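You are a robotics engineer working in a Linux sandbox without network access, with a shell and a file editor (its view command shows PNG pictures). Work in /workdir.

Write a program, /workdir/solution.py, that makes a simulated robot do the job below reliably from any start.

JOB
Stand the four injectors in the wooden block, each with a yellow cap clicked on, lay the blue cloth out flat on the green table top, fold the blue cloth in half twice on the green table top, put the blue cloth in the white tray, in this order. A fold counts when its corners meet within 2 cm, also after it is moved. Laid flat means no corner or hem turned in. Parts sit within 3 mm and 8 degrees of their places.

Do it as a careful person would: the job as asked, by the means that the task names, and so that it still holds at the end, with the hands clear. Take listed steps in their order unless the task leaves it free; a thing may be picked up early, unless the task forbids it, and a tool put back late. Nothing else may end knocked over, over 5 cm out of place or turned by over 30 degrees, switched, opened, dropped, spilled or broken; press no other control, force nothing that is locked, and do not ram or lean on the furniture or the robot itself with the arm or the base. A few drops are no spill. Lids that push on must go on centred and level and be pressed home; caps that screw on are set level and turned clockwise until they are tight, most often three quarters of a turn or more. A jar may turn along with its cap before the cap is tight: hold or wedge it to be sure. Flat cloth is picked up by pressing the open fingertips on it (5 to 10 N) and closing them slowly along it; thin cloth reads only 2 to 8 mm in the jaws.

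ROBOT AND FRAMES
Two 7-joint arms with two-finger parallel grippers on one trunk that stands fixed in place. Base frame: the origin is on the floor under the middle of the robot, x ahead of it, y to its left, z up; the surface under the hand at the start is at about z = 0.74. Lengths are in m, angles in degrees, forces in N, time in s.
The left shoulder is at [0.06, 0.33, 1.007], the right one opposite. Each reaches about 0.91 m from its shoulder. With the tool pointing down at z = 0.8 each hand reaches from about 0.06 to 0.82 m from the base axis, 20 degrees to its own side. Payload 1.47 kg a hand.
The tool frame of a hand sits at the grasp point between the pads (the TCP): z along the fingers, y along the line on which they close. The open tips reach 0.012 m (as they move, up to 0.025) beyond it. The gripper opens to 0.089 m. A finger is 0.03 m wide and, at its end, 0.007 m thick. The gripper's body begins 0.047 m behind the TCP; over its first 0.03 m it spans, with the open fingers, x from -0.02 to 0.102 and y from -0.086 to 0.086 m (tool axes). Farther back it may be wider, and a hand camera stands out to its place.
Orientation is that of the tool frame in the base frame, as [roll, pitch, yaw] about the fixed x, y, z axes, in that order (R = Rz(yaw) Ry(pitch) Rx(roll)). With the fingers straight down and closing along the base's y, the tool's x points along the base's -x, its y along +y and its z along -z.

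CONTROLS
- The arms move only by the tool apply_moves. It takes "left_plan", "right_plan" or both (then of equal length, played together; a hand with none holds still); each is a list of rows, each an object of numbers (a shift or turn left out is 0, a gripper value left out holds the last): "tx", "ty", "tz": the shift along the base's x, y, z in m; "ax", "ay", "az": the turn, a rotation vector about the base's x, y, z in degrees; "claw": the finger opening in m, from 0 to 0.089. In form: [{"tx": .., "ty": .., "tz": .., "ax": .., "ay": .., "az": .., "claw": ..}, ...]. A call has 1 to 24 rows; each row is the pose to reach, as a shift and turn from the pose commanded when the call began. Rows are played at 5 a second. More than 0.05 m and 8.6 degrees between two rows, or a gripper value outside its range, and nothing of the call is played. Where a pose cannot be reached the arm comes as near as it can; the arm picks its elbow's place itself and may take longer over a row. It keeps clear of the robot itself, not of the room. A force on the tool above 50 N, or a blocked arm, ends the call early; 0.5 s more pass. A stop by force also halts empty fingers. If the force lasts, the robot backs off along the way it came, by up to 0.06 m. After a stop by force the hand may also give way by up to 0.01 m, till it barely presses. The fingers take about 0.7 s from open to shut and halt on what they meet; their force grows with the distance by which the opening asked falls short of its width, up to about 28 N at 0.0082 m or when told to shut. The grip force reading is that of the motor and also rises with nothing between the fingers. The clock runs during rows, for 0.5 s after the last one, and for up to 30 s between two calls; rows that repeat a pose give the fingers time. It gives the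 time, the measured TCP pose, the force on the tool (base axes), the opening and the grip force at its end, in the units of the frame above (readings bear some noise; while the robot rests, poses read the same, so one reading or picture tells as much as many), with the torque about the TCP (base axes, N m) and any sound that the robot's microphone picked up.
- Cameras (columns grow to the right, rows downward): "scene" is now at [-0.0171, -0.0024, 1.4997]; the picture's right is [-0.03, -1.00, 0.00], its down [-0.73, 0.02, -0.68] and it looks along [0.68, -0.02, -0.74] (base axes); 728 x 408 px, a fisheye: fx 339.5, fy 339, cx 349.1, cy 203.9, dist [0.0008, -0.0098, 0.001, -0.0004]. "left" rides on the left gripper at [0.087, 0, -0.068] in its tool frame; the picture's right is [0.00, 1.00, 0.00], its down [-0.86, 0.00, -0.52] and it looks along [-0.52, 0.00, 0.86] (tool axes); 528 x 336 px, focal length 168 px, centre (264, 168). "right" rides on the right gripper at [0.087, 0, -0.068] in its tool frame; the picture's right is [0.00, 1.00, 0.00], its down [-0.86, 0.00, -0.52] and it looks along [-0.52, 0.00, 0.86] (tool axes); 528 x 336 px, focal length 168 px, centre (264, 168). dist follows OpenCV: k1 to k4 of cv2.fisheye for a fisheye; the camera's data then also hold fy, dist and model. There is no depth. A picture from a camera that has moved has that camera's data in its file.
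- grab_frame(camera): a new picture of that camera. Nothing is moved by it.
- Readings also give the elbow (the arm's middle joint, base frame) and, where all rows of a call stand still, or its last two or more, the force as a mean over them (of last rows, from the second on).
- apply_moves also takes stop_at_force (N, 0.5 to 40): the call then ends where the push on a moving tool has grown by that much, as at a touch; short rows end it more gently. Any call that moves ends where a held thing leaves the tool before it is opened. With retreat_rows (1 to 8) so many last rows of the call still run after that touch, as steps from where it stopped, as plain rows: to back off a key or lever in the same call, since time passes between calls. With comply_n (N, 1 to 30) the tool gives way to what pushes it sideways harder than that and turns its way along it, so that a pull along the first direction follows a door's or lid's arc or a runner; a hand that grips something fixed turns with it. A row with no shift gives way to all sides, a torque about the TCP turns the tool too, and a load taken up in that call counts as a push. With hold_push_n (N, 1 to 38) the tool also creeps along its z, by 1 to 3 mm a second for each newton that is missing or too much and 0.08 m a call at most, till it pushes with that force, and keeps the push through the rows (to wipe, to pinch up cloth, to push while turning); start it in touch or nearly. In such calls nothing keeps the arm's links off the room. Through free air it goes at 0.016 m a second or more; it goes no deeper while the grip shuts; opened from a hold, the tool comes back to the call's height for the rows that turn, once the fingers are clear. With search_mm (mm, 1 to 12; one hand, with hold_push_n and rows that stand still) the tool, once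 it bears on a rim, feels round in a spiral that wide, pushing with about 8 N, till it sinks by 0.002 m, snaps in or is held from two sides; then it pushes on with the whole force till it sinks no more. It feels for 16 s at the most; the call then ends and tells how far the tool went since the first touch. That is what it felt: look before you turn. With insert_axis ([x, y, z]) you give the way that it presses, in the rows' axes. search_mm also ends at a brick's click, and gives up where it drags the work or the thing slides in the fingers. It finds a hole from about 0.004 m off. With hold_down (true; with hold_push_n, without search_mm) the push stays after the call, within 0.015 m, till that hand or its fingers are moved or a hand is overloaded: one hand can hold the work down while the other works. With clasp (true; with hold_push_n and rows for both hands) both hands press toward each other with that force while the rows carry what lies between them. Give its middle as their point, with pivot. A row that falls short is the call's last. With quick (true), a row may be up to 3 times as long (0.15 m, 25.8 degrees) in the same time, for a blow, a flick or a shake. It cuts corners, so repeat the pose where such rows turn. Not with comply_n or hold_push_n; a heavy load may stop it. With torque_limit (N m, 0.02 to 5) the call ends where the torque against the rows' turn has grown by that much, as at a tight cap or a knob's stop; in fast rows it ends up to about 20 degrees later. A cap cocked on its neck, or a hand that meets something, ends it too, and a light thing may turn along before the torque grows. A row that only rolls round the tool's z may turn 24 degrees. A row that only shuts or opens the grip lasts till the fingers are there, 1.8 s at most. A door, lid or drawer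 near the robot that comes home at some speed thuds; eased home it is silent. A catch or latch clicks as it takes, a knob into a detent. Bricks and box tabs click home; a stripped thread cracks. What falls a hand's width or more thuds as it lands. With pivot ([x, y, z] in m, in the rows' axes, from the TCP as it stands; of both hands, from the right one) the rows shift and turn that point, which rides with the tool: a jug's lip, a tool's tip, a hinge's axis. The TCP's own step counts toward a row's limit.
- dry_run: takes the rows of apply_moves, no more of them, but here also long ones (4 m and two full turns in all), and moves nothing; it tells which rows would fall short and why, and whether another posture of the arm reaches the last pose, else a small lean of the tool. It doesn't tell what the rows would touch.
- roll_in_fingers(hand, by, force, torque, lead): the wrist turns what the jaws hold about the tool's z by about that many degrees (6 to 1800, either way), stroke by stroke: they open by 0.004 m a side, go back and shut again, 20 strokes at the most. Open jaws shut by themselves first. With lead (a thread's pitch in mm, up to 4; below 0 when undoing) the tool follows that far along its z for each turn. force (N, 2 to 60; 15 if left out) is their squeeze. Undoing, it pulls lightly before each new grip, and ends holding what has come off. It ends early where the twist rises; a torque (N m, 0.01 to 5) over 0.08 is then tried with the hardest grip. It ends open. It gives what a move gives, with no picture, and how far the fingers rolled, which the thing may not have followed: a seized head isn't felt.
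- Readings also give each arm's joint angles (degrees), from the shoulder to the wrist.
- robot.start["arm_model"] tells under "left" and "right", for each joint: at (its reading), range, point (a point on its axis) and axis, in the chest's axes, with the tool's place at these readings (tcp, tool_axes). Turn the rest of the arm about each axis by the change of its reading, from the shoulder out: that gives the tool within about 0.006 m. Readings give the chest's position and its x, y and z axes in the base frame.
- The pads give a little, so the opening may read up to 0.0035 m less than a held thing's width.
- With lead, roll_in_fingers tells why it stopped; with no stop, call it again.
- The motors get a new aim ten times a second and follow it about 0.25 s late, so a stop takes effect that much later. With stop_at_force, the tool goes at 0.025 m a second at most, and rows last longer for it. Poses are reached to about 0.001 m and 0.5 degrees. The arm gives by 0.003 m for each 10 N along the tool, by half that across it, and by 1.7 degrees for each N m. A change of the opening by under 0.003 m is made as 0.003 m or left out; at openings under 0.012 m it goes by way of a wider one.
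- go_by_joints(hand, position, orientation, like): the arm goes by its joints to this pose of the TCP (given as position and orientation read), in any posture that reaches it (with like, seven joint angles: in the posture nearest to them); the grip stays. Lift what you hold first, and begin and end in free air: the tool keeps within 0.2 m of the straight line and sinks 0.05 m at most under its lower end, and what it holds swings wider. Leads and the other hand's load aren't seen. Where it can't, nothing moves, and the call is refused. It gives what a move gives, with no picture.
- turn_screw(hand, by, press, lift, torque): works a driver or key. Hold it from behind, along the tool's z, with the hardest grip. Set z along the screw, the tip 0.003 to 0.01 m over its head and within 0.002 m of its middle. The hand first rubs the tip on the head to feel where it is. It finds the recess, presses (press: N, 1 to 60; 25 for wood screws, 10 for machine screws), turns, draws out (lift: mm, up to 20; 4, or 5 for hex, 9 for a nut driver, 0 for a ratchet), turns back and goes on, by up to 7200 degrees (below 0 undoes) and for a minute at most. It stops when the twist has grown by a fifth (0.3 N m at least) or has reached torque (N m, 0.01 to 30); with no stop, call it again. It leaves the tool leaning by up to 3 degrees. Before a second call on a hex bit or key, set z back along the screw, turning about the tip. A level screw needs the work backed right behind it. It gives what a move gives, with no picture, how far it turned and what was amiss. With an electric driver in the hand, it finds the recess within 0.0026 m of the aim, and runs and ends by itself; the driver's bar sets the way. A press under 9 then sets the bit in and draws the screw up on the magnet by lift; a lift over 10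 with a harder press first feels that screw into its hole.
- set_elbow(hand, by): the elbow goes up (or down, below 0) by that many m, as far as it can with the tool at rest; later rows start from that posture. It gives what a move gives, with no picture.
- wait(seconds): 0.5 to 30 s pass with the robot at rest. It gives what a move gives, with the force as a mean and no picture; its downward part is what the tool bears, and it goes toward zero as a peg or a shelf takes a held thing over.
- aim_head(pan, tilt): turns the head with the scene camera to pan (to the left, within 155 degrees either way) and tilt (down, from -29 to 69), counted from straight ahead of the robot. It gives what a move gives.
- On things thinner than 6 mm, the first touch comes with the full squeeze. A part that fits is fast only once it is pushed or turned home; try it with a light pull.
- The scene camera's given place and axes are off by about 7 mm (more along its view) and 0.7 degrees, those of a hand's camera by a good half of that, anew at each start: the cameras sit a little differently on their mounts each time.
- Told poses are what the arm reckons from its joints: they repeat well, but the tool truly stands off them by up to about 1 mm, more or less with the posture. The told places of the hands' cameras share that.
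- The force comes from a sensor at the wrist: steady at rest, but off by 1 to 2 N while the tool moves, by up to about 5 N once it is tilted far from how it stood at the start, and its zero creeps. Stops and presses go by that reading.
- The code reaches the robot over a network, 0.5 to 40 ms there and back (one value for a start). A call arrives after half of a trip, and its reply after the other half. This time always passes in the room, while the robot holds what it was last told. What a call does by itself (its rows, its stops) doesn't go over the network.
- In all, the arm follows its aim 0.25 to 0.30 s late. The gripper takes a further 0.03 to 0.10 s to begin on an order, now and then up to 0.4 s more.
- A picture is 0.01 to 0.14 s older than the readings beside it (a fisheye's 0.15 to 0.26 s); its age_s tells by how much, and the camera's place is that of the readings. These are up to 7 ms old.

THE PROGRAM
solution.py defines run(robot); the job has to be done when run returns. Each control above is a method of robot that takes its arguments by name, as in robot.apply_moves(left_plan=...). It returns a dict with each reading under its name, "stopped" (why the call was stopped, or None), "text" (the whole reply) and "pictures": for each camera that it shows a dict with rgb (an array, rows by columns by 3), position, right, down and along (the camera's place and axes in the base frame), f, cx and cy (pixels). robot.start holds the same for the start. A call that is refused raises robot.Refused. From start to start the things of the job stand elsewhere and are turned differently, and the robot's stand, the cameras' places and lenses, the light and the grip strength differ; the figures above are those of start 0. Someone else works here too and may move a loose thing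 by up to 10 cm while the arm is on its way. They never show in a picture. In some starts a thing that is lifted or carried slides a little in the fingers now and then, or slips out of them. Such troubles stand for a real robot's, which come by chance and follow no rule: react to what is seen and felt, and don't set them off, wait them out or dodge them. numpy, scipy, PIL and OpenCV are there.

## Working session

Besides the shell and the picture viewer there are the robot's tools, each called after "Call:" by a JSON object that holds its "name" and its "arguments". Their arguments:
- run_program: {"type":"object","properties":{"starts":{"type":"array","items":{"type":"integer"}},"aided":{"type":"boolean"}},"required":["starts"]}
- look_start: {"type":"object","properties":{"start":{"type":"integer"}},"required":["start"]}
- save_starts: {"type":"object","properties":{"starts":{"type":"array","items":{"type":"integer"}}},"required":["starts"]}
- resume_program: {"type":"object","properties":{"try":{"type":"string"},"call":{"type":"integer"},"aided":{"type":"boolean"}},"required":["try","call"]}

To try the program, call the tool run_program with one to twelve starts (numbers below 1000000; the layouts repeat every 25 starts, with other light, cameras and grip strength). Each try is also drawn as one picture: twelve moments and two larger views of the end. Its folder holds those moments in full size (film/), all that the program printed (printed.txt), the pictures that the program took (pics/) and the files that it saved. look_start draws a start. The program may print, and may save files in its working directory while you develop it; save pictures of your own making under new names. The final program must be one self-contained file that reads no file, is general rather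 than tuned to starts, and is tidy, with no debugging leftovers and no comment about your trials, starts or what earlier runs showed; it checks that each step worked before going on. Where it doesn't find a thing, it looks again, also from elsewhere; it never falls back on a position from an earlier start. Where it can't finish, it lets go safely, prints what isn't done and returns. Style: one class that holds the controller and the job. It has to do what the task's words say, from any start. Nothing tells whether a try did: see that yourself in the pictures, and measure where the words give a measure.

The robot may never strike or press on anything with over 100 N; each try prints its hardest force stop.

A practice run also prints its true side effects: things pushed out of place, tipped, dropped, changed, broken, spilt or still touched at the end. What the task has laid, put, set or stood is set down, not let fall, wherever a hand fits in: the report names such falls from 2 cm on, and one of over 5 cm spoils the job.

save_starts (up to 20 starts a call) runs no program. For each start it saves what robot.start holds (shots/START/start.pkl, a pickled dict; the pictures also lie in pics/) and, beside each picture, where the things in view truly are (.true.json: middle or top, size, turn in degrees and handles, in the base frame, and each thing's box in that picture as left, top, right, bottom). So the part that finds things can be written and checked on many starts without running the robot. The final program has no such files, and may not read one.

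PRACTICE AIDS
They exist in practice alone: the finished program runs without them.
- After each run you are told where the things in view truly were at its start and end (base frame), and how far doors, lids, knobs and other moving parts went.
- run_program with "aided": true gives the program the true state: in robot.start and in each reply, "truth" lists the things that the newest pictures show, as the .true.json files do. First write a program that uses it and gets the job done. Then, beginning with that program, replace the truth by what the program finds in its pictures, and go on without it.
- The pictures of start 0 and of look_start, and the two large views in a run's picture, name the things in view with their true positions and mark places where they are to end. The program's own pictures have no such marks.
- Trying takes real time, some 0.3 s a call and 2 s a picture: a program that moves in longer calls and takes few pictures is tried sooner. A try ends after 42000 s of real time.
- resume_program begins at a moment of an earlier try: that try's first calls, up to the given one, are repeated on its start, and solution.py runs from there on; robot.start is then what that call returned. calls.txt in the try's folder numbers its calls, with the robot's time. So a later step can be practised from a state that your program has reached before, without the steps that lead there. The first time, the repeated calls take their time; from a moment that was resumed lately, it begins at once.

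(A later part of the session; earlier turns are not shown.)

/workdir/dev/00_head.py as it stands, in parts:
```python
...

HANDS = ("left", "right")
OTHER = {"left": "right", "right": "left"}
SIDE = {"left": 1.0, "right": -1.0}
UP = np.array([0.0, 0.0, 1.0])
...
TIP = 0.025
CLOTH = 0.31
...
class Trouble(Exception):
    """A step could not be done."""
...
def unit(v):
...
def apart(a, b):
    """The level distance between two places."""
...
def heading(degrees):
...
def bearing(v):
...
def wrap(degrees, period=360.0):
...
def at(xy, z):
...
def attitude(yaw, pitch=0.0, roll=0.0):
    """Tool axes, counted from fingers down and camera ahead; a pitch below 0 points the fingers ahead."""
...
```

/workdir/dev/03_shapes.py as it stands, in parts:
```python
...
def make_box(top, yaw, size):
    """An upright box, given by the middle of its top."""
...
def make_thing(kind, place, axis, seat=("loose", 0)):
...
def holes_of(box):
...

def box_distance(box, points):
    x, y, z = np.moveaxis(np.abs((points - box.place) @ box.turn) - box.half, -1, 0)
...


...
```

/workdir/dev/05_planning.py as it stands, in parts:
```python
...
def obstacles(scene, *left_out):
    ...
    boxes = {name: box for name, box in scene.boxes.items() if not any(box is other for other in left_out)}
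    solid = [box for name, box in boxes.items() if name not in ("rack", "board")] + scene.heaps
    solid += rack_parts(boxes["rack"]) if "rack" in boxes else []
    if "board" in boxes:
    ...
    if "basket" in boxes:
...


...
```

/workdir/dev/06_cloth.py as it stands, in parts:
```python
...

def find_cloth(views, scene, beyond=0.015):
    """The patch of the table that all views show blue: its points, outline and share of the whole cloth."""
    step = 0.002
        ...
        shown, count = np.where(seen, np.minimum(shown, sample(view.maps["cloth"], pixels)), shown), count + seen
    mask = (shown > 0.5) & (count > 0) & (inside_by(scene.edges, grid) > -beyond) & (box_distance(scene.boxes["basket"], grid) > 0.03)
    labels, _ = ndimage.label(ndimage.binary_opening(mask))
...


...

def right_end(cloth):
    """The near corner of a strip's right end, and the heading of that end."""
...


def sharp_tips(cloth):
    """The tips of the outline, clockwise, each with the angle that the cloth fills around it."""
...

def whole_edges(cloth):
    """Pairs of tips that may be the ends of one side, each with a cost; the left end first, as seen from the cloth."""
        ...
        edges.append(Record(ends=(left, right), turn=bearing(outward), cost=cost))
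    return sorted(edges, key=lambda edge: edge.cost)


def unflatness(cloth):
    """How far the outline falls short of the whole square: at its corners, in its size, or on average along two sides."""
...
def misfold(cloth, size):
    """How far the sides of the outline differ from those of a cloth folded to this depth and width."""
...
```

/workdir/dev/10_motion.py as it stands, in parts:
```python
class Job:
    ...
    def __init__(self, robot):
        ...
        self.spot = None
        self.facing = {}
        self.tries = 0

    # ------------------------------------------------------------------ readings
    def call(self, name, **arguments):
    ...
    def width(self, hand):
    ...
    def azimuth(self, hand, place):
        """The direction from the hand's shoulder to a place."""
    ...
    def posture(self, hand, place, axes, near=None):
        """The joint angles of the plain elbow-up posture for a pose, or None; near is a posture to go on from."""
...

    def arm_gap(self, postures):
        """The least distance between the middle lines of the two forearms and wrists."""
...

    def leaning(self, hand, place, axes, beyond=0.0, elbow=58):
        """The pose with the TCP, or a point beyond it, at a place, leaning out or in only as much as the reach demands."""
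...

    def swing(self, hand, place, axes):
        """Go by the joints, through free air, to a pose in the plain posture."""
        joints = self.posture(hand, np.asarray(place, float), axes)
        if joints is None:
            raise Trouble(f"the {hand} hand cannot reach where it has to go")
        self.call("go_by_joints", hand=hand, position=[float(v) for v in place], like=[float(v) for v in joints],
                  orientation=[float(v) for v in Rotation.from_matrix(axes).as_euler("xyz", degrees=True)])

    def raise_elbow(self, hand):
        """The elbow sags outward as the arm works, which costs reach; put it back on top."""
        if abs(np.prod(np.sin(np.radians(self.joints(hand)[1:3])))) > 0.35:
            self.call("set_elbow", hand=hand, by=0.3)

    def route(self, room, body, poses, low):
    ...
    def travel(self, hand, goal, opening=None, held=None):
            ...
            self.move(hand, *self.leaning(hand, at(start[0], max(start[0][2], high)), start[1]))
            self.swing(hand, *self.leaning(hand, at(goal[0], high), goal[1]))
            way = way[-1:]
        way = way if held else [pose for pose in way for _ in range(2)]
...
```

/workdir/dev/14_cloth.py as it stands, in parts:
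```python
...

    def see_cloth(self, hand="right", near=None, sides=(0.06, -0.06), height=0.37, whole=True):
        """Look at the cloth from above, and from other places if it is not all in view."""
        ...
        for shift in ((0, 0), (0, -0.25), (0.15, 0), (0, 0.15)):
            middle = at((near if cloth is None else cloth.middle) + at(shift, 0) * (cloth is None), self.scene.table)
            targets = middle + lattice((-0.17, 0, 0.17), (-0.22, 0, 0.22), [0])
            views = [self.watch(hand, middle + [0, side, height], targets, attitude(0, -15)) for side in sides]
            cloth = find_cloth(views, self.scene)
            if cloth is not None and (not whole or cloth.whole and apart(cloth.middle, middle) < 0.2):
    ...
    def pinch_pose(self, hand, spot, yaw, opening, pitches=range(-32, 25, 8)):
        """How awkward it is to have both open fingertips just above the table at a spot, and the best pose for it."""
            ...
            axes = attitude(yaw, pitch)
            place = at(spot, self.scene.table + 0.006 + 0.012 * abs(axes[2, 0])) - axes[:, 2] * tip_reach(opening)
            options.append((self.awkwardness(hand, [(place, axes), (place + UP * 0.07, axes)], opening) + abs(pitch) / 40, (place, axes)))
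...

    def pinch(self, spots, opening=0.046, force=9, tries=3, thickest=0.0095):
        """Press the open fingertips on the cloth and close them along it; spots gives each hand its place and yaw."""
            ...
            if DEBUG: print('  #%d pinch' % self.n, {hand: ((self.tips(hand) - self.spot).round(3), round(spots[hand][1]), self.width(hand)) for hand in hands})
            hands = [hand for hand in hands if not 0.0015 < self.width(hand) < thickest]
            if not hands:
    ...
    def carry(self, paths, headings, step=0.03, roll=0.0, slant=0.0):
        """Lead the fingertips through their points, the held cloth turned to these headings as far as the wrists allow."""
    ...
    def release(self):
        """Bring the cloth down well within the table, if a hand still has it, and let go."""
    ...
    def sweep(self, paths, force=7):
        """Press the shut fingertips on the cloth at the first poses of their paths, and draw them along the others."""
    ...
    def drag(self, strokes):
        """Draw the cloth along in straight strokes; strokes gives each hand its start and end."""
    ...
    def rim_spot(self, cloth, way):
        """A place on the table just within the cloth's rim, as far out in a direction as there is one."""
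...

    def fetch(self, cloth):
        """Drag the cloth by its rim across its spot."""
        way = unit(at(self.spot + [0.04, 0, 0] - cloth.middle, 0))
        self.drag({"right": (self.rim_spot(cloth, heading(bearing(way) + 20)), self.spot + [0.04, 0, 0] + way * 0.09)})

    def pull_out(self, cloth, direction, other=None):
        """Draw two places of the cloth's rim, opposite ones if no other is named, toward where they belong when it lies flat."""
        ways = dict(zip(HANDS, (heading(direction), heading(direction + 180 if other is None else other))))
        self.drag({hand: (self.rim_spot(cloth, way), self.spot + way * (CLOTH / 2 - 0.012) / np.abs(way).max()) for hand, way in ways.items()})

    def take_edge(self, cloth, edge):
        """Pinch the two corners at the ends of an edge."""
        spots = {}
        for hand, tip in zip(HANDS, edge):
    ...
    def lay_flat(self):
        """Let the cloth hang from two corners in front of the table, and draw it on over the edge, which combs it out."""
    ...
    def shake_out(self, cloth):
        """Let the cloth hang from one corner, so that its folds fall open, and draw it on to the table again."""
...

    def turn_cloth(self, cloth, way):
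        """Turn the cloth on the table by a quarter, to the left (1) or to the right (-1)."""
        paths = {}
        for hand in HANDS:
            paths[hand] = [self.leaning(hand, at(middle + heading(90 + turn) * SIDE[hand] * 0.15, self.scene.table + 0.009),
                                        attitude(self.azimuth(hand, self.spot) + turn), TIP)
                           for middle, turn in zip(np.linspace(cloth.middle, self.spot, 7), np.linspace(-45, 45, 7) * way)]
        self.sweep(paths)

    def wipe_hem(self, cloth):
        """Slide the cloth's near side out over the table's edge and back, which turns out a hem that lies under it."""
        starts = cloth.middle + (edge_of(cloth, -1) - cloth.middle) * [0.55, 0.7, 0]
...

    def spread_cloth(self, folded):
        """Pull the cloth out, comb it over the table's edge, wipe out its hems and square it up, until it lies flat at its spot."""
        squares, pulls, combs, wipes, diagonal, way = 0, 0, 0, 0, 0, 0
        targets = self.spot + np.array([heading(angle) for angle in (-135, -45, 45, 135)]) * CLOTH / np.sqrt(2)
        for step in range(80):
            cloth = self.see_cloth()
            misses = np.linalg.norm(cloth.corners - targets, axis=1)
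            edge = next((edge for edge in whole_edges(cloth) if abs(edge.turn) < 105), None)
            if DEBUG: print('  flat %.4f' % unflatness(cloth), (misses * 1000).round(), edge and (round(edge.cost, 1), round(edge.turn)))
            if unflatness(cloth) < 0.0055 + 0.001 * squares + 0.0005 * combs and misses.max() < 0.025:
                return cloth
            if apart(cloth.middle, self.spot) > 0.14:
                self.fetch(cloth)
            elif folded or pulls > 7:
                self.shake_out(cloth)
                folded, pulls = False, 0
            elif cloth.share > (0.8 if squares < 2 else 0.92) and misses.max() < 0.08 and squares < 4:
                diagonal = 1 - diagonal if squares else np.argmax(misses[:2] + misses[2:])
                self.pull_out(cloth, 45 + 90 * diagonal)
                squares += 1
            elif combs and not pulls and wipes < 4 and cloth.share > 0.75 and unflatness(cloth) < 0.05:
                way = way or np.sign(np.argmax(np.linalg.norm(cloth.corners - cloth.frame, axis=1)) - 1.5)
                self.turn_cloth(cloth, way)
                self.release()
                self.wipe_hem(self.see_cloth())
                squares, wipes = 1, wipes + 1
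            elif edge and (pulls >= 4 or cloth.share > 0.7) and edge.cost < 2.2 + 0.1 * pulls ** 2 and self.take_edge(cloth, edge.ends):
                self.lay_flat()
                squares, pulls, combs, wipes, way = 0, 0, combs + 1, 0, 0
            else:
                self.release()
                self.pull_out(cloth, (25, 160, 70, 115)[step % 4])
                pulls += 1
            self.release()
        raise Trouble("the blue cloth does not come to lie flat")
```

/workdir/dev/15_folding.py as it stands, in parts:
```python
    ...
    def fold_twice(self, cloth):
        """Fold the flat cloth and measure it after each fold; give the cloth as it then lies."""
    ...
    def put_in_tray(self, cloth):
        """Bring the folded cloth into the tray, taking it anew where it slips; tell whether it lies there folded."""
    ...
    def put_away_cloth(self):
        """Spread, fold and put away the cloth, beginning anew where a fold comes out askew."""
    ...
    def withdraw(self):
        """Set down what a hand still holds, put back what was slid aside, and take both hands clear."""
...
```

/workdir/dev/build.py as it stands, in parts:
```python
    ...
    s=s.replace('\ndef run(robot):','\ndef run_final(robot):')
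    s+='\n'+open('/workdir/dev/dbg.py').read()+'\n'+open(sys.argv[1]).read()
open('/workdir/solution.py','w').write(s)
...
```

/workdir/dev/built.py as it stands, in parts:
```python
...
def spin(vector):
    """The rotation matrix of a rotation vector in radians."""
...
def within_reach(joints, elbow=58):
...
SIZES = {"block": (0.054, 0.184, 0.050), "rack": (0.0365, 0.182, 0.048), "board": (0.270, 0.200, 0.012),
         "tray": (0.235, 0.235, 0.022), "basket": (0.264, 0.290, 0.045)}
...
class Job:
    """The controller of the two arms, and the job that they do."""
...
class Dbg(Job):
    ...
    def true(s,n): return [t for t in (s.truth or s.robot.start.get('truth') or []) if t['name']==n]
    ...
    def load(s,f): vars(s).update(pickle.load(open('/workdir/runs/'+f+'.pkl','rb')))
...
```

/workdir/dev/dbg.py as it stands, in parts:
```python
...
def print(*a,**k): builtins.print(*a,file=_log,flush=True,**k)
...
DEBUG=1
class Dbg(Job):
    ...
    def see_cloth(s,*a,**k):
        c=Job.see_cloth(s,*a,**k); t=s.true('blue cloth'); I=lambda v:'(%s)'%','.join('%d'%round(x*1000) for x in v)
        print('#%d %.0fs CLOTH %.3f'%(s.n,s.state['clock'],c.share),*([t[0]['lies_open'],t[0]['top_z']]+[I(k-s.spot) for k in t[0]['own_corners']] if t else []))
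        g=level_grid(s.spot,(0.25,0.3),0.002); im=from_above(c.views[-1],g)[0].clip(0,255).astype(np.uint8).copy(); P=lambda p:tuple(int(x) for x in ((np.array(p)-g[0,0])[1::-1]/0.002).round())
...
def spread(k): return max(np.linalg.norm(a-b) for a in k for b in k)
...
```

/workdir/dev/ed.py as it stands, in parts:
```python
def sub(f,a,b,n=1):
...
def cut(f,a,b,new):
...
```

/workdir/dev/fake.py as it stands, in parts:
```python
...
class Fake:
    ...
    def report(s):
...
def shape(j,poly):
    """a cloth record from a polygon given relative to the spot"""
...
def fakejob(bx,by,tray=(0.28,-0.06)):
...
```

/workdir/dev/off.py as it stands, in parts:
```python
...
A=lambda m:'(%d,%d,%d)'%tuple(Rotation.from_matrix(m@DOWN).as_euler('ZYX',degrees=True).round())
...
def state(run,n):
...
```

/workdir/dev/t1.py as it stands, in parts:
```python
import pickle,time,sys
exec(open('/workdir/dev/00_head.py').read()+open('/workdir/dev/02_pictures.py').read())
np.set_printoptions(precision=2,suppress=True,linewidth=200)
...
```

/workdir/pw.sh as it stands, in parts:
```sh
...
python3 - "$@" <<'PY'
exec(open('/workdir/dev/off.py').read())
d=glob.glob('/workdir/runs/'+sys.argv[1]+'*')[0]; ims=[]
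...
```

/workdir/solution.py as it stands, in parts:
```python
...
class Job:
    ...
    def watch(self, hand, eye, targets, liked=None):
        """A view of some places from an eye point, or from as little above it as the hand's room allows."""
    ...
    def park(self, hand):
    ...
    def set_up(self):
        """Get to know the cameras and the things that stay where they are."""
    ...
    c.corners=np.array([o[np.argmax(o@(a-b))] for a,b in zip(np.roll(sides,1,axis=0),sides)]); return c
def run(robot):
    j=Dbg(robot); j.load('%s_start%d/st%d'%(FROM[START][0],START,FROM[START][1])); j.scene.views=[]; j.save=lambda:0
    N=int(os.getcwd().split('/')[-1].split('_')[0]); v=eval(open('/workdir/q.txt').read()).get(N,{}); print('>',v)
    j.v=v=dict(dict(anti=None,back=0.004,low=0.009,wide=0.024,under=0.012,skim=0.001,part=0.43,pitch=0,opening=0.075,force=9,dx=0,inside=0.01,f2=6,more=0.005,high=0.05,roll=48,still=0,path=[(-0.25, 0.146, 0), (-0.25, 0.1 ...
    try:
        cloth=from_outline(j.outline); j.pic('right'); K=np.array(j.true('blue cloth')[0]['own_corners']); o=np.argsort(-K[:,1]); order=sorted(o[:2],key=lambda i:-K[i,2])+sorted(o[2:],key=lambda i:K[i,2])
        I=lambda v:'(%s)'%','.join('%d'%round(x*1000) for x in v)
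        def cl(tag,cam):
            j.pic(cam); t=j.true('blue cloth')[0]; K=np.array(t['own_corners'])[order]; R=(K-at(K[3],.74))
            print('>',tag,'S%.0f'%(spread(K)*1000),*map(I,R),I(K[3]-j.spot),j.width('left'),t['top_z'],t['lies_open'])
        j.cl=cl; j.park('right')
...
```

```bash
cd /workdir && python3 - <<'E'
exec(open('/workdir/dev/ed.py').read())
sub('00_head.py','HANDS = ("left", "right")','''STEPS = ("stand the injectors in the block with their caps clicked on", "lay the blue cloth out flat",
         "fold it in half twice", "put it in the white tray")
HANDS = ("left", "right")''')
sub('03_shapes.py','def box_distance(','''def tray_walls(tray):
    return [make_box(tray.top + heading(tray.yaw + turn) * (tray.half[0] - 0.004), tray.yaw + turn, (0.008, *2 * tray.half[1:]))
            for turn in range(0, 360, 90)]


def box_distance(''')
sub('05_planning.py','''not in ("rack", "board")] + scene.heaps
''','''not in ("rack", "board", "tray")] + scene.heaps
    solid += tray_walls(boxes["tray"]) if "tray" in boxes else []
''')
sub('06_cloth.py','def find_cloth(views, scene, beyond=0.015):','def find_cloth(views, scene):')
sub('06_cloth.py','> -beyond)','> -0.015)')
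cut('06_cloth.py','def right_end(','def sharp_tips(','''def crease_of(cloth):
    """The middle of the folded cloth's left side, and the direction in which that side faces."""
    outward, middle = heading(wrap(bearing(cloth.frame[1] - cloth.frame[0]), 90) + 90), cloth.frame.mean(axis=0)
    return middle + outward * extent(cloth, middle, outward), outward


def extent(cloth, start, way):
    """How far the cloth reaches from a place in a direction."""
    offsets = cloth.outline - start
    return (offsets @ way)[np.abs(offsets @ np.cross(UP, way)) < 0.02].max(initial=0)


''')
sub('06_cloth.py','    return sorted(edges, key=lambda edge: edge.cost)\n','''    return edges


def best_edge(cloth, combed):
    """The likeliest whole side, or None; one that faces the robot counts less, and so does the one last combed from."""
    edges = whole_edges(cloth)
    for edge in edges:
        edge.cost += 1.0 * (abs(edge.turn) > 105) + 2.5 * (abs(wrap(edge.turn - combed)) < 45)
    return min(edges, key=lambda edge: edge.cost, default=None)
''')
s=open('dev/06_cloth.py').read().rstrip('\n')+'''


def is_folded(cloth, within):
    return misfold(cloth, (CLOTH / 2, CLOTH / 2)) < within

'''
open('dev/06_cloth.py','w').write(s+'\n')
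sub('10_motion.py','''        self.facing = {}
        self.tries = 0
''','''        self.taken = None
        self.facing = {}
        self.steps_done = 0
''')
cut('10_motion.py','    def arm_gap(','    def leaning(','')
cut('10_motion.py','    def swing(','    def raise_elbow(','''    def swing(self, hand, place, axes):
        """Go by the joints, through free air, to a pose in the plain posture; tell whether the arm could."""
        joints = self.posture(hand, np.asarray(place, float), axes)
        try:
            if joints is not None:
                self.call("go_by_joints", hand=hand, position=[float(v) for v in place], like=[float(v) for v in joints],
                          orientation=[float(v) for v in Rotation.from_matrix(axes).as_euler("xyz", degrees=True)])
        except self.robot.Refused:
            if DEBUG: print('  swing refused')
            return False
        return joints is not None

''')
sub('10_motion.py','''            self.swing(hand, *self.leaning(hand, at(goal[0], high), goal[1]))
''','''            if not self.swing(hand, *self.leaning(hand, at(goal[0], high), goal[1])):
                return False
''')
f='14_cloth.py'
sub(f,'middle = at((near if cloth is None else cloth.middle) + at(shift, 0) * (cloth is None), self.scene.table)','middle = at(near + at(shift, 0) if cloth is None else cloth.middle, self.scene.table)')
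sub(f,'''            views = [self.watch(hand, middle + [0, side, height], targets, attitude(0, -15)) for side in sides]
''','''            back = min(0.7 - middle[0], 0)
            views = [self.watch(hand, middle + [back, side, 0.37], targets, attitude(0, -15)) for side in (0.06, -0.06)]
''')
sub(f,'near=None, sides=(0.06, -0.06), height=0.37, whole=True','near=None, whole=True')
sub(f,'self.scene.table + 0.006 + 0.012','self.scene.table + 0.009 + 0.012')
sub(f,'tries=3, thickest=0.0095','tries=3, widths=(0.0015, 0.0095)')
sub(f,'if not 0.0015 < self.width(hand) < thickest]','if not widths[0] < self.width(hand) < widths[1]]')
cut(f,'    def fetch(','    def pull_out(','''    def fetch(self, cloth):
        """Drag the cloth by its rim across its spot, or lift it there from the tray or the board."""
        if min(box_distance(box, cloth.middle) for box in self.scene.boxes.values()) > 0.04:
            way = unit(at(self.spot + [0.04, 0, 0] - cloth.middle, 0))
            self.drag({"right": (self.rim_spot(cloth, heading(bearing(way) + 20)), self.spot + [0.04, 0, 0] + way * 0.09)})
            return
        self.park("right")
        spot = min((cloth.middle, *(cloth.middle + cloth.corners) / 2), key=lambda spot: self.pinch_pose("left", spot, 0, 0.046)[0])
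        self.facing["left"] = 0
        if self.pinch({"left": (spot, 0)}, widths=(0.0015, 0.02)):
            self.carry({"left": [spot + [-0.03, -0.03, 0.3], self.spot + [0.15, 0, 0.3], self.spot + [0, -0.1, 0.02]]}, {"left": 0})

''')
cut(f,'    def turn_cloth(','    def wipe_hem(','''    def turn_cloth(self, cloth, way):
        """Turn the cloth on the table by a quarter, to the left (1) or to the right (-1)."""
        paths = {}
        for hand in HANDS:
            radius = SIDE[hand] * np.clip(extent(cloth, cloth.middle, heading(90 - 45 * way) * SIDE[hand]) - 0.04, 0.07, 0.15)
            paths[hand] = [self.leaning(hand, at(middle + heading(90 + turn) * radius, self.scene.table + 0.009),
                                        attitude(self.azimuth(hand, self.spot) + turn), TIP)
                           for middle, turn in zip(np.linspace(cloth.middle, self.spot, 7), np.linspace(-45, 45, 7) * way)]
        self.sweep(paths)

''')
cut(f,'    def spread_cloth(',None,'''    def spread_cloth(self, folded):
        """Pull the cloth out, comb it over the table's edge, wipe out its hems and square it up, until it lies flat at its spot."""
        squares, pulls, combs, wipes, diagonal, way, combed = 0, 0, 0, 0, 0, 0, np.nan
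        targets = self.spot + np.array([heading(angle) for angle in (-135, -45, 45, 135)]) * CLOTH / np.sqrt(2)
        for step in range(100):
            cloth = self.see_cloth()
            misses, edge = np.linalg.norm(cloth.corners - targets, axis=1), best_edge(cloth, combed)
            ready = edge and (pulls >= 4 or cloth.share > 0.7) and edge.cost < 2.2 + 0.1 * pulls ** 2
            if DEBUG: print('  flat %.4f' % unflatness(cloth), (misses * 1000).round(), edge and (round(edge.cost, 1), round(edge.turn)))
            if unflatness(cloth) < min(0.0055 + 0.001 * squares + 0.0005 * combs, 0.0105) and misses.max() < 0.025:
                return cloth
            if apart(cloth.middle, self.spot) > 0.14:
                self.fetch(cloth)
            elif folded or pulls > 8:
                self.shake_out(cloth)
                folded, pulls, combed = False, 0, np.nan
            elif cloth.share > (0.8 if squares < 2 else 0.92) and misses.max() < 0.08 and squares < 4:
                diagonal = 1 - diagonal if squares else np.argmax(misses[:2] + misses[2:])
                self.pull_out(cloth, 45 + 90 * diagonal)
                squares += 1
            elif combs and not pulls and wipes < 4 and cloth.share > 0.8 and unflatness(cloth) < 0.05:
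                way = way or np.sign(np.argmax(np.linalg.norm(cloth.corners - cloth.frame, axis=1)) - 1.5)
                self.turn_cloth(cloth, way)
                self.release()
                self.wipe_hem(self.see_cloth())
                squares, wipes, combed = 1, wipes + 1, combed + 90 * way
            elif ready and abs(edge.turn) > 105:
                self.turn_cloth(cloth, -np.sign(edge.turn))
                pulls, combed = pulls + 1, combed - 90 * np.sign(edge.turn)
            elif ready and self.take_edge(cloth, edge.ends):
                self.lay_flat()
                squares, pulls, combs, wipes, way, combed = 0, 0, combs + 1, 0, 0, 0
            else:
                self.release()
                self.pull_out(cloth, (25, 160, 70, 115)[step % 4])
                pulls += 1
            self.release()
        raise Trouble("the blue cloth does not come to lie flat")
''')
s=open('dev/dbg.py').read()
s=s.replace("*([t[0]['lies_open'],t[0]['top_z']]+[I(k-s.spot)","*([t[0]['lies_open'],t[0]['top_z'],'S%.0f'%(1000*spread(np.array(t[0]['own_corners'])))]+[I(k-s.spot)")
open('dev/dbg.py','w').write(s)
open('dev/e36.py','w').write('''def run(robot):
    j=Dbg(robot); j.limit=1000; t0=time.time()
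    try:
        j.set_up()
        j.scene.things=[make_thing('injector',h+UP*0.005,UP,(n,i)) for n in ('block','rack') for i,h in enumerate(holes_of(j.scene.boxes[n]))]
        j.put_away_cloth(); j.withdraw()
        print('DONE',j.n,j.state['clock'],time.time()-t0)
    except Exception:
        import traceback; print(traceback.format_exc())
''')
E
grep -c "S%.0f" dev/dbg.py dev/ecommon.py; ./b.sh dev/e36.py; python3 -m pyflakes solution.py 2>&1 | head; cat dev/fake.py | head -70
```

```text
dev/dbg.py:2
dev/ecommon.py:0
python3.13: No module named pyflakes
# kinematic stand-in: exec after off.py
VERB=0
class Refused(Exception): pass
class Fake:
    Refused=Refused
    def __init__(s):
        s.start=R.start; s.j=Job(R); s.q={h:s.j.joints(h) for h in HANDS}; s.p={h:s.j.pose(h) for h in HANDS}; s.w={h:OPEN for h in HANDS}; s.t=0; s.n=0; s.scene=None; s.tag=''; s.rep={}
        for h in HANDS: s.q[h]=s.j.posture(h,*s.p[h])
    def note(s,k,v,big=True):
        d=s.rep.setdefault(s.tag,{}); d[k]=(max if big else min)(d.get(k,v),v)
    def reply(s,stopped=None,**k):
        s.n+=1; o=dict(text='',stopped=stopped,clock=s.t,**k)
        for h in HANDS:
            o.update({h+'_position':s.p[h][0],h+'_orientation':Rotation.from_matrix(s.p[h][1]).as_euler('xyz',degrees=True),h+'_joint angles':s.q[h],h+'_gripper_width':max(s.w[h],0.0035),h+'_force':np.zeros(3)})
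        return o
    def check(s):
        B={h:placed(gripper_points(round(s.w[h],3)),[s.p[h]])[0] for h in HANDS}
        if np.linalg.norm(s.p['left'][0]-s.p['right'][0])<0.45:
            from scipy.spatial import cKDTree
            g=cKDTree(B['left']).query(B['right'])[0].min(); s.note('gap',g,False)
            if g<0.012 and VERB: print('   gap',s.tag,g,[(s.p[h][0],A(s.p[h][1])) for h in HANDS])
        for h in HANDS:
            q=s.q[h]; s.note('J4'+h[0],q[3]); s.note('J6'+h[0],q[5],False); s.note('J7'+h[0],abs(q[6])); s.note('J5'+h[0],abs(q[4]))
            if s.scene is not None and s.scene.boxes:
                sc=Record(**vars(s.scene)); t=sc.boxes['tray']; sc.boxes={k:b for k,b in sc.boxes.items() if k!='tray'}; sc.boxes.update({i:make_box(t.top+heading(t.yaw+90*i)*0.116,t.yaw+90*i,(0.004,0.235,0.022)) for i in range(4)}); room=obstacles(sc); room.floor=0.7; s.note('clr',clearance(room,B[h][None])[0],False)
    def apply_moves(s,left_plan=None,right_plan=None,**k):
        P={h:p for h,p in zip(HANDS,(left_plan,right_plan)) if p}; p0=dict(s.p); last={h:np.zeros(6) for h in P}
        for rows in zip(*P.values()):
            for h,r in zip(P,rows):
                v=np.array([r.get(x,0) for x in ('tx','ty','tz','ax','ay','az')],float)
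                if np.linalg.norm((v-last[h])[:3])>0.05 or np.degrees((Rotation.from_rotvec(v[3:],degrees=True)*Rotation.from_rotvec(last[h][3:],degrees=True).inv()).magnitude())>8.6: raise Refused('step')
                last[h]=v; pose=(p0[h][0]+v[:3],spin(np.radians(v[3:]))@p0[h][1]); s.w[h]=r.get('claw',s.w[h])
                q=s.j.posture(h,*pose,s.q[h])
                if q is None: print('   UNREACH',s.tag,h,pose[0],A(pose[1])); return s.reply('reach')
                s.q[h],s.p[h]=q,pose
            s.t+=0.2; s.note('t',s.t); s.check()
        s.t+=0.5; return s.reply()
    def go_by_joints(s,hand,position,like,orientation):
        print('   swing',s.tag,hand,np.round(position,2)); s.q[hand]=np.array(like); s.p[hand]=(np.array(position),Rotation.from_euler('xyz',orientation,degrees=True).as_matrix()); s.t+=3; return s.reply()
    def wait(s,seconds): s.t+=seconds; return s.reply()
    def set_elbow(s,**k): return s.reply()
    def grab_frame(s,camera):
        p,a=s.p[camera]; c=a@CAMERA_AXES
        return s.reply(pictures={camera:dict(rgb=np.zeros((336,528,3),np.uint8),position=p+a@CAMERA_AT,right=c[:,0],down=c[:,1],along=c[:,2],f=168,cx=264,cy=168)})
    def report(s):
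        t=0
        for k,d in s.rep.items():
            bad=[ '%s=%.3g'%(n,v) for n,v in d.items() if (n[:2]=='J4' and v>160) or (n[:2]=='J6' and v<22) or (n[:2]=='J7' and v>170) or (n[:2]=='J5' and v>120) or (n=='gap' and v<0.035) or (n=='clr' and v<0.008)]
            print('  ',k,'%.0fs'%(d.get('t',t)-t),*bad); t=d.get('t',t)
def shape(j,poly):
    """a cloth record from a polygon given relative to the spot"""
    poly=np.array(poly,float)+j.spot[:2]; P=lambda p:p
    v=Record(place=at(poly.mean(0),2.74),axes=np.array([[0,-1,0],[-1,0,0],[0,0,-1.]]).T,f=1000.,centre=np.array([500.,500]),free=np.ones((1000,1000),np.float32))
    m=np.zeros((1000,1000),np.float32); cv2.fillPoly(m,[project(v,np.c_[poly,np.full(len(poly),0.743)]).round().astype(np.int32)],1); v.maps={'cloth':m}
    c=find_cloth([v],j.scene); c.views=[v]; return c
def fakejob(bx,by,tray=(0.28,-0.06)):
    j=synth(bx,by,[],tray=tray); f=Fake(); j.robot=f; j.state=f.reply(); f.scene=j.scene
    j.scene.things=[make_thing('injector',h+UP*0.005,UP,('block',i)) for i,h in enumerate(holes_of(j.scene.boxes['block']))]
    j.spot=np.array([bx+0.012,by-0.36,0.74]); j.queue=[]
    def see(*a,**k):
        c=shape(j,j.queue.pop(0)); globals()['_fc']=c
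        old=globals()['find_cloth']; globals()['find_cloth']=lambda *a:c
        try: return Job.see_cloth(j,*a,**k)
        finally: globals()['find_cloth']=old
    j.see_cloth=see; j.n=0
    return j,f
```

```bash
cd /workdir && cat > /tmp/t.py <<'E'
exec(open('/workdir/dev/off.py').read()); exec(open('/workdir/dev/fake.py').read())
DEBUG=0
sq=lambda c,a,b,yaw=0:[np.array(c)+(spin([0,0,np.radians(yaw)])@[x*a/2,y*b/2,0])[:2] for x,y in ((-1,-1),(1,-1),(1,1),(-1,1))]
for bx,by,tr,yaw in ((0.38,0.275,(0.26,0),0),(0.58,0.225,(0.29,-0.09),-23),(0.58,0.425,(0.27,-0.03),-8),(0.48,0.425,(0.29,-0.09),-23)):
    j,f=fakejob(bx,by,tr); t=j.scene.boxes['tray']; t=j.scene.boxes['tray']=make_box(t.top,yaw,SIZES['tray']); j.taken=np.array([[0,0,0.]]); j.follow_box=lambda *a:0; print(bx,by)
    j.park('left'); j.park('right')
    ex=np.clip(0.48-j.spot[0],-0.06,0.03); T=(t.top-j.spot)[:2]
    f.tag='turn'; j.turn_cloth(shape(j,[(.14,-.17),(-.07,-.1),(0,.2),(.14,.14)]),1); j.release()
    f.tag='fold'; j.queue=[sq((-.06,0),.158,.312),sq((ex,-.04),.158,.158)]; c=j.fold_twice(shape(j,sq((0,0),.31,.31)))
    f.tag='tray'; j.queue=[sq((ex,-.04),.158,.158),sq(T-t.turn[:2,1]*0.17,.158,.158,yaw),sq(T-t.turn[:2,1]*0.25,.158,.158,yaw),sq(T-t.turn[:2,1]*0.08,.158,.158,yaw),sq(T,.16,.16,yaw)]
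    op=j.pinch
    def pp(sp,*a,**k): r=op(sp,*a,**k); print('   pinch',sp['left'][1:],r); return r
    j.pinch=pp
    print(j.put_in_tray(c),j.queue)
    f.tag='fetch'; j.fetch(shape(j,sq(T,.16,.16,yaw))); j.release(); f.tag='w'; j.withdraw(); f.report()
E
time python3 /tmp/t.py 2>&1 | cut -c1-150
```

```text
0.38 0.275
   pinch (0.0, [0]) False
   pinch (0.0, [0]) False
   pinch (0.0, [0]) False
True []
   pinch (0,) True
    14s
   turn 26s
   fold 83s J4r=162 gap=0.00128
   tray 142s J6l=21.7
   fetch 30s
   w 6s
0.58 0.225
   pinch (0.0, [-40]) False
   pinch (-23.025485150908196, [-40]) False
   pinch (-23.02549862123223, [-40]) False
True []
   pinch (0,) True
    14s
   turn 27s
   fold 82s gap=0.00151
   tray 138s J6l=6.94
   fetch 30s
   w 6s
0.58 0.425
   pinch (0.0, [-35]) False
   pinch (-7.907161538192554, [-35]) False
   pinch (-7.907157997349486, [-35]) False
True []
   pinch (0,) True
    14s
   turn 26s
   fold 84s gap=0.00132
   tray 150s J6l=7.58
   fetch 28s
   w 6s
0.48 0.425
   pinch (0.0, [-20]) False
   pinch (-23.025485150908196, [-20]) False
   pinch (-23.025494947507752, [-20]) False
True []
   pinch (0,) True
    14s
   turn 26s
   fold 83s gap=0.00133
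   tray 143s J6l=13.1
   fetch 28s
   w 6s
real	0m25.272s
user	0m24.303s
sys	0m0.361s
```

```bash
cd /workdir && sed -i 's/max(s.w\[h\],0.0035)/max(s.w[h],0.005)/' dev/fake.py && python3 - <<'E'
s=open('/tmp/t.py').read()
s=s.replace("    j.park('left'); j.park('right')\n","""    j.park('left'); j.park('right')
    oc=f.check; last=[None]
    def ck(oc=oc,f=f):
        oc(); import traceback
        if f.q['left'][5]<20 or f.rep[f.tag].get('gap',1)<0.01:
            w=[x.name for x in traceback.extract_stack()[1:-3]]
            if w!=last[0]: print('    J6',f.q['left'].round(),f.p['left'][0].round(2),A(f.p['left'][1]),f.rep[f.tag].get('gap'),w); last[0]=w
            f.rep[f.tag].pop('gap',0)
    f.check=ck
""")
open('/tmp/t.py','w').write(s)
E
python3 /tmp/t.py 2>&1 | cut -c1-230 | grep -v -E "^   ( |turn|w|fetch)? ?[0-9]+s$"
```

```text
0.38 0.275
    J6 [ 52.  -5.   0. 126.  -0.  59.  52.] [ 0.33 -0.01  0.95] (0,0,0) 0.005945702624395835 ['fold_twice', 'second_fold', 'pinch', 'come_down', '<genexpr>', 'travel', 'follow']
    J6 [ 58.  16.   0. 123.  -0.  41.  58.] [ 0.32 -0.09  0.82] (0,0,0) 0.005947590652883878 ['fold_twice', 'second_fold', 'pinch', 'come_down', 'follow']
    J6 [ 58.  23.   0. 124.  -0.  34.  58.] [ 0.32 -0.09  0.77] (0,0,0) 0.007283796553508113 ['fold_twice', 'second_fold', 'pinch', 'gather']
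    J6 [ 58.  21.   0. 124.  -0.  35.  58.] [ 0.32 -0.09  0.78] (0,0,0) 0.005591382574374081 ['fold_twice', 'second_fold', 'pinch', 'follow']
    J6 [ 58.  18.   0. 123.  -0.  38.  58.] [ 0.32 -0.09  0.8 ] (0,0,0) 0.004391080819697491 ['fold_twice', 'second_fold', 'lift', 'follow']
    J6 [ 58.  11.   0. 112.   0.  56.  58.] [ 0.33 -0.11  0.92] (0,0,-1) 0.004574125011642792 ['fold_twice', 'second_fold', 'follow']
   pinch (0.0, [0]) True
   pinch (0.0, [0]) True
   pinch (0.0, [0]) True
True []
   pinch (0,) True
   fold 83s J4r=162 gap=0.0104
   tray 160s J6l=21.7 clr=-5e-05
0.58 0.225
    J6 [42. 30.  0. 93. -0. 57. 41.] [ 0.5  -0.07  0.87] (0,0,0) 0.003669538912631264 ['fold_twice', 'second_fold', 'pinch', 'come_down', '<genexpr>', 'travel', 'follow']
    J6 [45. 45.  0. 75. -0. 59. 45.] [ 0.52 -0.14  0.82] (0,0,0) 0.005533492066831013 ['fold_twice', 'second_fold', 'pinch', 'come_down', 'follow']
    J6 [45. 50.  0. 77. -0. 54. 45.] [ 0.52 -0.14  0.77] (0,0,0) 0.007757416559895612 ['fold_twice', 'second_fold', 'pinch', 'gather']
    J6 [45. 49.  0. 76. -0. 55. 45.] [ 0.52 -0.14  0.78] (0,0,0) 0.005741874433714314 ['fold_twice', 'second_fold', 'pinch', 'follow']
    J6 [45. 47.  0. 76. -0. 57. 45.] [ 0.52 -0.14  0.8 ] (0,0,0) 0.004331406978634742 ['fold_twice', 'second_fold', 'lift', 'follow']
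    J6 [46. 41.  0. 67.  1. 68. 46.] [ 0.52 -0.16  0.92] (0,-2,-3) 0.00316348763511029 ['fold_twice', 'second_fold', 'follow']
   pinch (0.0, [-40]) True
    J6 [ 43.  34.   0. 109. -91.  16. 111.] [ 0.52 -0.1   0.79] (-17,-40,0) 0.05814211625212418 ['put_in_tray', 'draw_in', 'follow']
    J6 [  6.  42.   0.  83.  15.  19. -20.] [0.82 0.25 0.91] (-13,-37,-1) None ['put_in_tray', 'see_tray', 'watch', 'travel', 'follow']
    J6 [28. 60.  0. 65. -0. 19.  5.] [ 0.77 -0.06  0.82] (-22,-36,-4) 0.05814211625212418 ['put_in_tray', 'drag', 'sweep', 'come_down', 'follow']
    J6 [28. 66.  0. 63. -0. 15.  5.] [ 0.77 -0.06  0.77] (-22,-36,-4) None ['put_in_tray', 'drag', 'sweep']
    J6 [29. 66.  0. 63.  0. 14.  6.] [ 0.77 -0.07  0.77] (-21,-36,-5) None ['put_in_tray', 'drag', 'sweep', 'follow']
    J6 [34. 65.  0. 63. -0. 11. 11.] [ 0.74 -0.13  0.79] (-20,-39,-9) None ['put_in_tray', 'drag', 'sweep', 'lift', 'follow']
    J6 [34. 58.  0. 66. -0. 16. 11.] [ 0.74 -0.13  0.85] (-20,-39,-9) None ['put_in_tray', 'see_tray', 'watch', 'travel', 'follow']
    J6 [ 28.  51.   0.  73.   5.  20. -37.] [ 0.76 -0.05  0.87] (-66,-31,20) None ['put_in_tray', 'draw_in', 'pp', 'pinch', 'come_down', '<genexpr>', 'travel', 'follow']
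    J6 [ 27.  58.   0.  69. -12.  12.  15.] [ 0.78 -0.04  0.82] (-23,-40,0) None ['put_in_tray', 'draw_in', 'pp', 'pinch', 'come_down', 'follow']
    J6 [ 27.  65.   0.  67. -15.   9.  18.] [ 0.78 -0.04  0.77] (-23,-40,0) None ['put_in_tray', 'draw_in', 'pp', 'pinch', 'gather']
    J6 [ 27.  64.   0.  67. -15.   9.  17.] [ 0.78 -0.04  0.78] (-23,-40,0) None ['put_in_tray', 'draw_in', 'pp', 'pinch', 'follow']
   pinch (-23.025485150908196, [-40]) True
    J6 [ 26.  63.   0.  68. -12.   9.  14.] [ 0.79 -0.03  0.79] (-23,-40,0) None ['put_in_tray', 'draw_in', 'follow']
    J6 [  6.  42.   0.  83.  15.  19. -20.] [0.82 0.25 0.91] (-13,-37,-1) None ['put_in_tray', 'see_tray', 'watch', 'travel', 'follow']
    J6 [17. 54.  0. 70.  3. 19. 14.] [0.83 0.09 0.86] (3,-35,-13) 0.27203818609402197 ['put_in_tray', 'draw_in', 'pp', 'pinch', 'come_down', '<genexpr>', 'travel', 'follow']
    J6 [ 16.  60.   0.  67.  19.  15. -24.] [0.85 0.11 0.82] (-23,-40,0) None ['put_in_tray', 'draw_in', 'pp', 'pinch', 'come_down', 'follow']
    J6 [ 16.  66.   0.  63.  23.  11. -28.] [0.85 0.11 0.77] (-23,-40,0) None ['put_in_tray', 'draw_in', 'pp', 'pinch', 'gather']
    J6 [ 16.  66.   0.  64.  22.  12. -27.] [0.85 0.11 0.78] (-23,-40,0) None ['put_in_tray', 'draw_in', 'pp', 'pinch', 'follow']
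   pinch (-23.02549862123223, [-40]) True
    J6 [ 15.  65.   0.  63.  23.  13. -29.] [0.85 0.13 0.79] (-23,-40,0) None ['put_in_tray', 'draw_in', 'follow']
    J6 [  6.  42.   0.  83.  15.  19. -20.] [0.82 0.25 0.91] (-13,-37,-1) None ['put_in_tray', 'see_tray', 'watch', 'travel', 'follow']
True []
   pinch (0,) True
   fold 82s
   tray 156s J6l=3.53 clr=-5e-05
0.58 0.425
    J6 [ 28.  15.   0. 117.  -0.  48.  28.] [0.51 0.09 0.86] (0,0,0) 0.002499444030906811 ['fold_twice', 'second_fold', 'pinch', 'come_down', '<genexpr>', 'travel', 'follow']
    J6 [ 30.  22.   0. 113.  -0.  44.  30.] [0.52 0.06 0.82] (0,0,0) 0.0037576756558006462 ['fold_twice', 'second_fold', 'pinch', 'come_down', 'follow']
    J6 [ 30.  28.   0. 114.  -0.  37.  30.] [0.52 0.06 0.77] (0,0,0) 0.006387472975993269 ['fold_twice', 'second_fold', 'pinch', 'gather']
    J6 [ 30.  28.   0. 114.  -0.  38.  30.] [0.52 0.06 0.77] (0,0,0) 0.005741251478559544 ['fold_twice', 'second_fold', 'pinch', 'follow']
    J6 [ 30.  25.   0. 114.  -0.  42.  30.] [0.52 0.06 0.8 ] (0,0,0) 0.0077402313853696175 ['fold_twice', 'second_fold', 'lift', 'follow']
    J6 [ 32.  17.   0. 104.  -0.  60.  32.] [0.52 0.04 0.92] (0,0,0) 0.004297774078637195 ['fold_twice', 'second_fold', 'follow']
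    J6 [ 28.  12.   0. 133. -75.  16.  99.] [0.52 0.08 0.84] (0,-35,0) 0.24641990833524924 ['put_in_tray', 'draw_in', 'pp', 'pinch', 'come_down', '<genexpr>', 'travel', 'follow']
    J6 [ 28.  14.   0. 131. -81.  16. 105.] [0.52 0.08 0.82] (0,-35,0) None ['put_in_tray', 'draw_in', 'pp', 'pinch', 'come_down', 'follow']
    J6 [ 28.  23.   0. 128. -97.  16. 121.] [0.52 0.08 0.77] (0,-35,0) None ['put_in_tray', 'draw_in', 'pp', 'pinch', 'gather']
    J6 [ 28.  22.   0. 128. -96.  16. 120.] [0.52 0.08 0.78] (0,-35,0) None ['put_in_tray', 'draw_in', 'pp', 'pinch', 'follow']
   pinch (0.0, [-35]) True
    J6 [  25.   20.    0.  129. -101.   12.  119.] [0.52 0.09 0.79] (-4,-35,0) None ['put_in_tray', 'draw_in', 'follow']
    J6 [ 10.  46.   0.  84. -10.  17.  18.] [0.81 0.2  0.85] (0,-33,-3) 0.24641990833524904 ['put_in_tray', 'draw_in', 'pp', 'pinch', 'come_down', '<genexpr>', 'travel', 'follow']
    J6 [10. 49.  0. 84. -5. 12.  6.] [0.81 0.2  0.82] (-8,-35,0) None ['put_in_tray', 'draw_in', 'pp', 'pinch', 'come_down', 'follow']
    J6 [ 9. 55.  0. 82. -6.  8.  8.] [0.81 0.2  0.77] (-8,-35,0) None ['put_in_tray', 'draw_in', 'pp', 'pinch', 'gather']
    J6 [ 9. 54.  0. 82. -6.  8.  7.] [0.81 0.2  0.78] (-8,-35,0) None ['put_in_tray', 'draw_in', 'pp', 'pinch', 'follow']
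   pinch (-7.907161538192554, [-35]) True
    J6 [ 9. 53.  0. 83. -3.  9.  3.] [0.81 0.21 0.79] (-8,-35,0) None ['put_in_tray', 'draw_in', 'follow']
    J6 [ -3.  50.   0.  78.  20.  19. -28.] [0.83 0.37 0.84] (-8,-35,0) None ['put_in_tray', 'draw_in', 'pp', 'pinch', 'come_down', '<genexpr>', 'travel', 'follow']
    J6 [ -3.  52.   0.  78.  21.  17. -29.] [0.83 0.37 0.82] (-8,-35,0) None ['put_in_tray', 'draw_in', 'pp', 'pinch', 'come_down', 'follow']
    J6 [ -2.  58.   0.  76.  26.  13. -34.] [0.83 0.37 0.77] (-8,-35,0) None ['put_in_tray', 'draw_in', 'pp', 'pinch', 'gather']
    J6 [ -2.  57.   0.  76.  26.  14. -33.] [0.83 0.37 0.78] (-8,-35,0) None ['put_in_tray', 'draw_in', 'pp', 'pinch', 'follow']
   pinch (-7.907157997349486, [-35]) True
    J6 [ -3.  57.   0.  75.  26.  15. -34.] [0.84 0.38 0.79] (-8,-35,0) None ['put_in_tray', 'draw_in', 'follow']
True []
   pinch (0,) True
   fold 84s gap=0.024
   tray 166s J6l=0.516 clr=-5e-05
0.48 0.425
    J6 [ 30.  -5.   0. 138.  -0.  47.  30.] [0.41 0.13 0.88] (0,0,0) 0.009058840749073413 ['fold_twice', 'second_fold', 'pinch', 'come_down', '<genexpr>', 'travel', 'follow']
    J6 [ 36.   9.   0. 132.  -0.  38.  36.] [0.42 0.06 0.82] (0,0,0) 0.003757675655800622 ['fold_twice', 'second_fold', 'pinch', 'come_down', 'follow']
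    J6 [ 36.  17.   0. 134.  -0.  30.  36.] [0.42 0.06 0.77] (0,0,0) 0.006387472975993346 ['fold_twice', 'second_fold', 'pinch', 'gather']
    J6 [ 36.  16.   0. 133.  -0.  31.  36.] [0.42 0.06 0.77] (0,0,0) 0.005741251478559677 ['fold_twice', 'second_fold', 'pinch', 'follow']
    J6 [ 36.  12.   0. 133.  -0.  35.  36.] [0.42 0.06 0.8 ] (0,0,0) 0.007740231385369638 ['fold_twice', 'second_fold', 'lift', 'follow']
    J6 [ 38.   2.   0. 122.  -0.  55.  38.] [0.43 0.04 0.92] (0,0,0) 0.002835602148046171 ['fold_twice', 'second_fold', 'follow']
    J6 [ 32.   9.   0. 138. -34.  19.  63.] [0.47 0.08 0.82] (0,-20,0) 0.2436030858215384 ['put_in_tray', 'draw_in', 'pp', 'pinch', 'come_down', 'follow']
    J6 [ 30.  18.   0. 136. -49.  13.  76.] [0.47 0.08 0.77] (0,-20,0) None ['put_in_tray', 'draw_in', 'pp', 'pinch', 'gather']
    J6 [ 30.  17.   0. 136. -47.  14.  74.] [0.47 0.08 0.78] (0,-20,0) None ['put_in_tray', 'draw_in', 'pp', 'pinch', 'follow']
   pinch (0.0, [-20]) True
    J6 [ 29.  15.   0. 139. -43.  11.  64.] [0.47 0.08 0.79] (-6,-20,0) None ['put_in_tray', 'draw_in', 'follow']
    J6 [ 15.  37.   0. 104.   8.  20. -14.] [0.69 0.16 0.79] (-23,-20,0) 0.2436030858215384 ['put_in_tray', 'draw_in', 'pp', 'pinch', 'come_down', 'follow']
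    J6 [ 16.  39.   0. 104.   8.  18. -15.] [0.69 0.16 0.77] (-23,-20,0) None ['put_in_tray', 'draw_in', 'pp', 'pinch', 'gather']
    J6 [ 15.  38.   0. 104.   8.  19. -15.] [0.69 0.16 0.78] (-23,-20,0) None ['put_in_tray', 'draw_in', 'pp', 'pinch', 'follow']
   pinch (-23.025485150908196, [-20]) True
    J6 [ 14.  37.   0. 103.   9.  20. -16.] [0.69 0.17 0.79] (-23,-20,0) None ['put_in_tray', 'draw_in', 'follow']
   pinch (-23.025494947507752, [-20]) True
True []
   pinch (0,) True
   fold 83s gap=0.0126
   tray 161s J6l=3.09 clr=-5e-05
```

```bash
cd /workdir && cat > /tmp/t2.py <<'E'
exec(open('/workdir/dev/off.py').read())
import json
j=Job(R); out={}
for d in sorted(glob.glob('/workdir/shots/*'),key=lambda d:int(d.split('/')[-1])):
    n=int(d.split('/')[-1])%25
    if n>14 or n in out: continue
    T=[]
    for f in glob.glob(d+'/pics/*.true.json'):
        x=json.load(open(f)); T+=x if isinstance(x,list) else x.get('things',[])
    t=[x for x in T if x['name'] in('white tray','cloth tray')]; b=[x for x in T if x['name']=='injector board']
    if not t: continue
    c=np.array(t[0].get('centre',t[0].get('top'))); yaw=wrap([v for k,v in t[0].items() if k in('yaw','turn','turned')][0],90)
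    r=[]
    for short,el in ((0,45),(0.03,45),(0.03,32)):
        e=at(c,0.755)+heading(yaw+90)*0.05-heading(yaw)*short; s=e-heading(yaw+90)*0.24+UP*0.025
        p=next((p for p in range(0,-46,-3) if all(within_reach(j.posture('left',q-TIP*attitude(yaw,p)[:,2],attitude(yaw,p)),el) for q in (e,s))),None)
        r.append((p,p is not None and [int(j.posture('left',q-TIP*attitude(yaw,p)[:,2],attitude(yaw,p))[5]) for q in (e,s)]))
    out[n]=(b[0]['centre'][:2],c[:2].tolist(),yaw); print(n,b[0]['centre'][:2],c[:2],round(yaw),*r)
pickle.dump(out,open('/workdir/data/trays.pkl','wb'))
E
python3 /tmp/t2.py
```

```text
0 [0.43, 0.425] [0.719 0.362] -7 (0, [57, 57]) (0, [52, 52]) (0, [52, 52])
1 [0.48, 0.275] [0.74  0.275] 0 (-3, [53, 67]) (0, [53, 65]) (0, [53, 65])
2 [0.43, 0.325] [0.728 0.294] -13 (0, [59, 58]) (0, [53, 53]) (0, [53, 53])
3 [0.43, 0.275] [0.695 0.215] -2 (0, [52, 66]) (0, [47, 60]) (0, [47, 60])
4 [0.58, 0.375] [0.84  0.375] 0 (-21, [38, 43]) (-12, [51, 56]) (-12, [51, 56])
5 [0.48, 0.275] [0.754 0.264] -5 (-3, [57, 67]) (0, [57, 65]) (0, [57, 65])
6 [0.38, 0.275] [0.658 0.263] 2 (0, [46, 57]) (0, [42, 53]) (0, [42, 53])
7 [0.48, 0.325] [0.778 0.266] -14 (-6, [58, 57]) (0, [64, 63]) (0, [64, 63])Traceback (most recent call last):
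  File "/tmp/t2.py", line 18, in <module>
    out[n]=(b[0]['centre'][:2],c[:2].tolist(),yaw); print(n,b[0]['centre'][:2],c[:2],round(yaw),*r)
            ~^^^
IndexError: list index out of range
```

```bash
cd /workdir && sed -i "s/b=\[x for x in T if x\['name'\]=='injector board'\]/b=[x for x in T if x['name']=='injector board']+[dict(centre=[0,0])]/" /tmp/t2.py && python3 /tmp/t2.py | tail -7
```

```text
8 [0, 0] [0.84  0.325] 0 (-24, [30, 40]) (-15, [42, 52]) (-12, [49, 62])
9 [0.43, 0.275] [0.732 0.18 ] -22 (0, [64, 62]) (0, [57, 57]) (0, [57, 57])
10 [0.43, 0.325] [0.721 0.298] -6 (0, [56, 61]) (0, [51, 56]) (0, [51, 56])
11 [0, 0] [0.87  0.183] -12 (-33, [22, 30]) (-24, [33, 41]) (-21, [40, 50])
12 [0.43, 0.325] [0.723 0.309] 4 (0, [55, 69]) (0, [50, 62]) (0, [50, 62])
13 [0, 0] [0.871 0.193] 3 (None, False) (-45, [3, 27]) (-39, [7, 35])
14 [0.48, 0.275] [0.77  0.208] -13 (-6, [56, 62]) (0, [63, 68]) (0, [63, 68])
```

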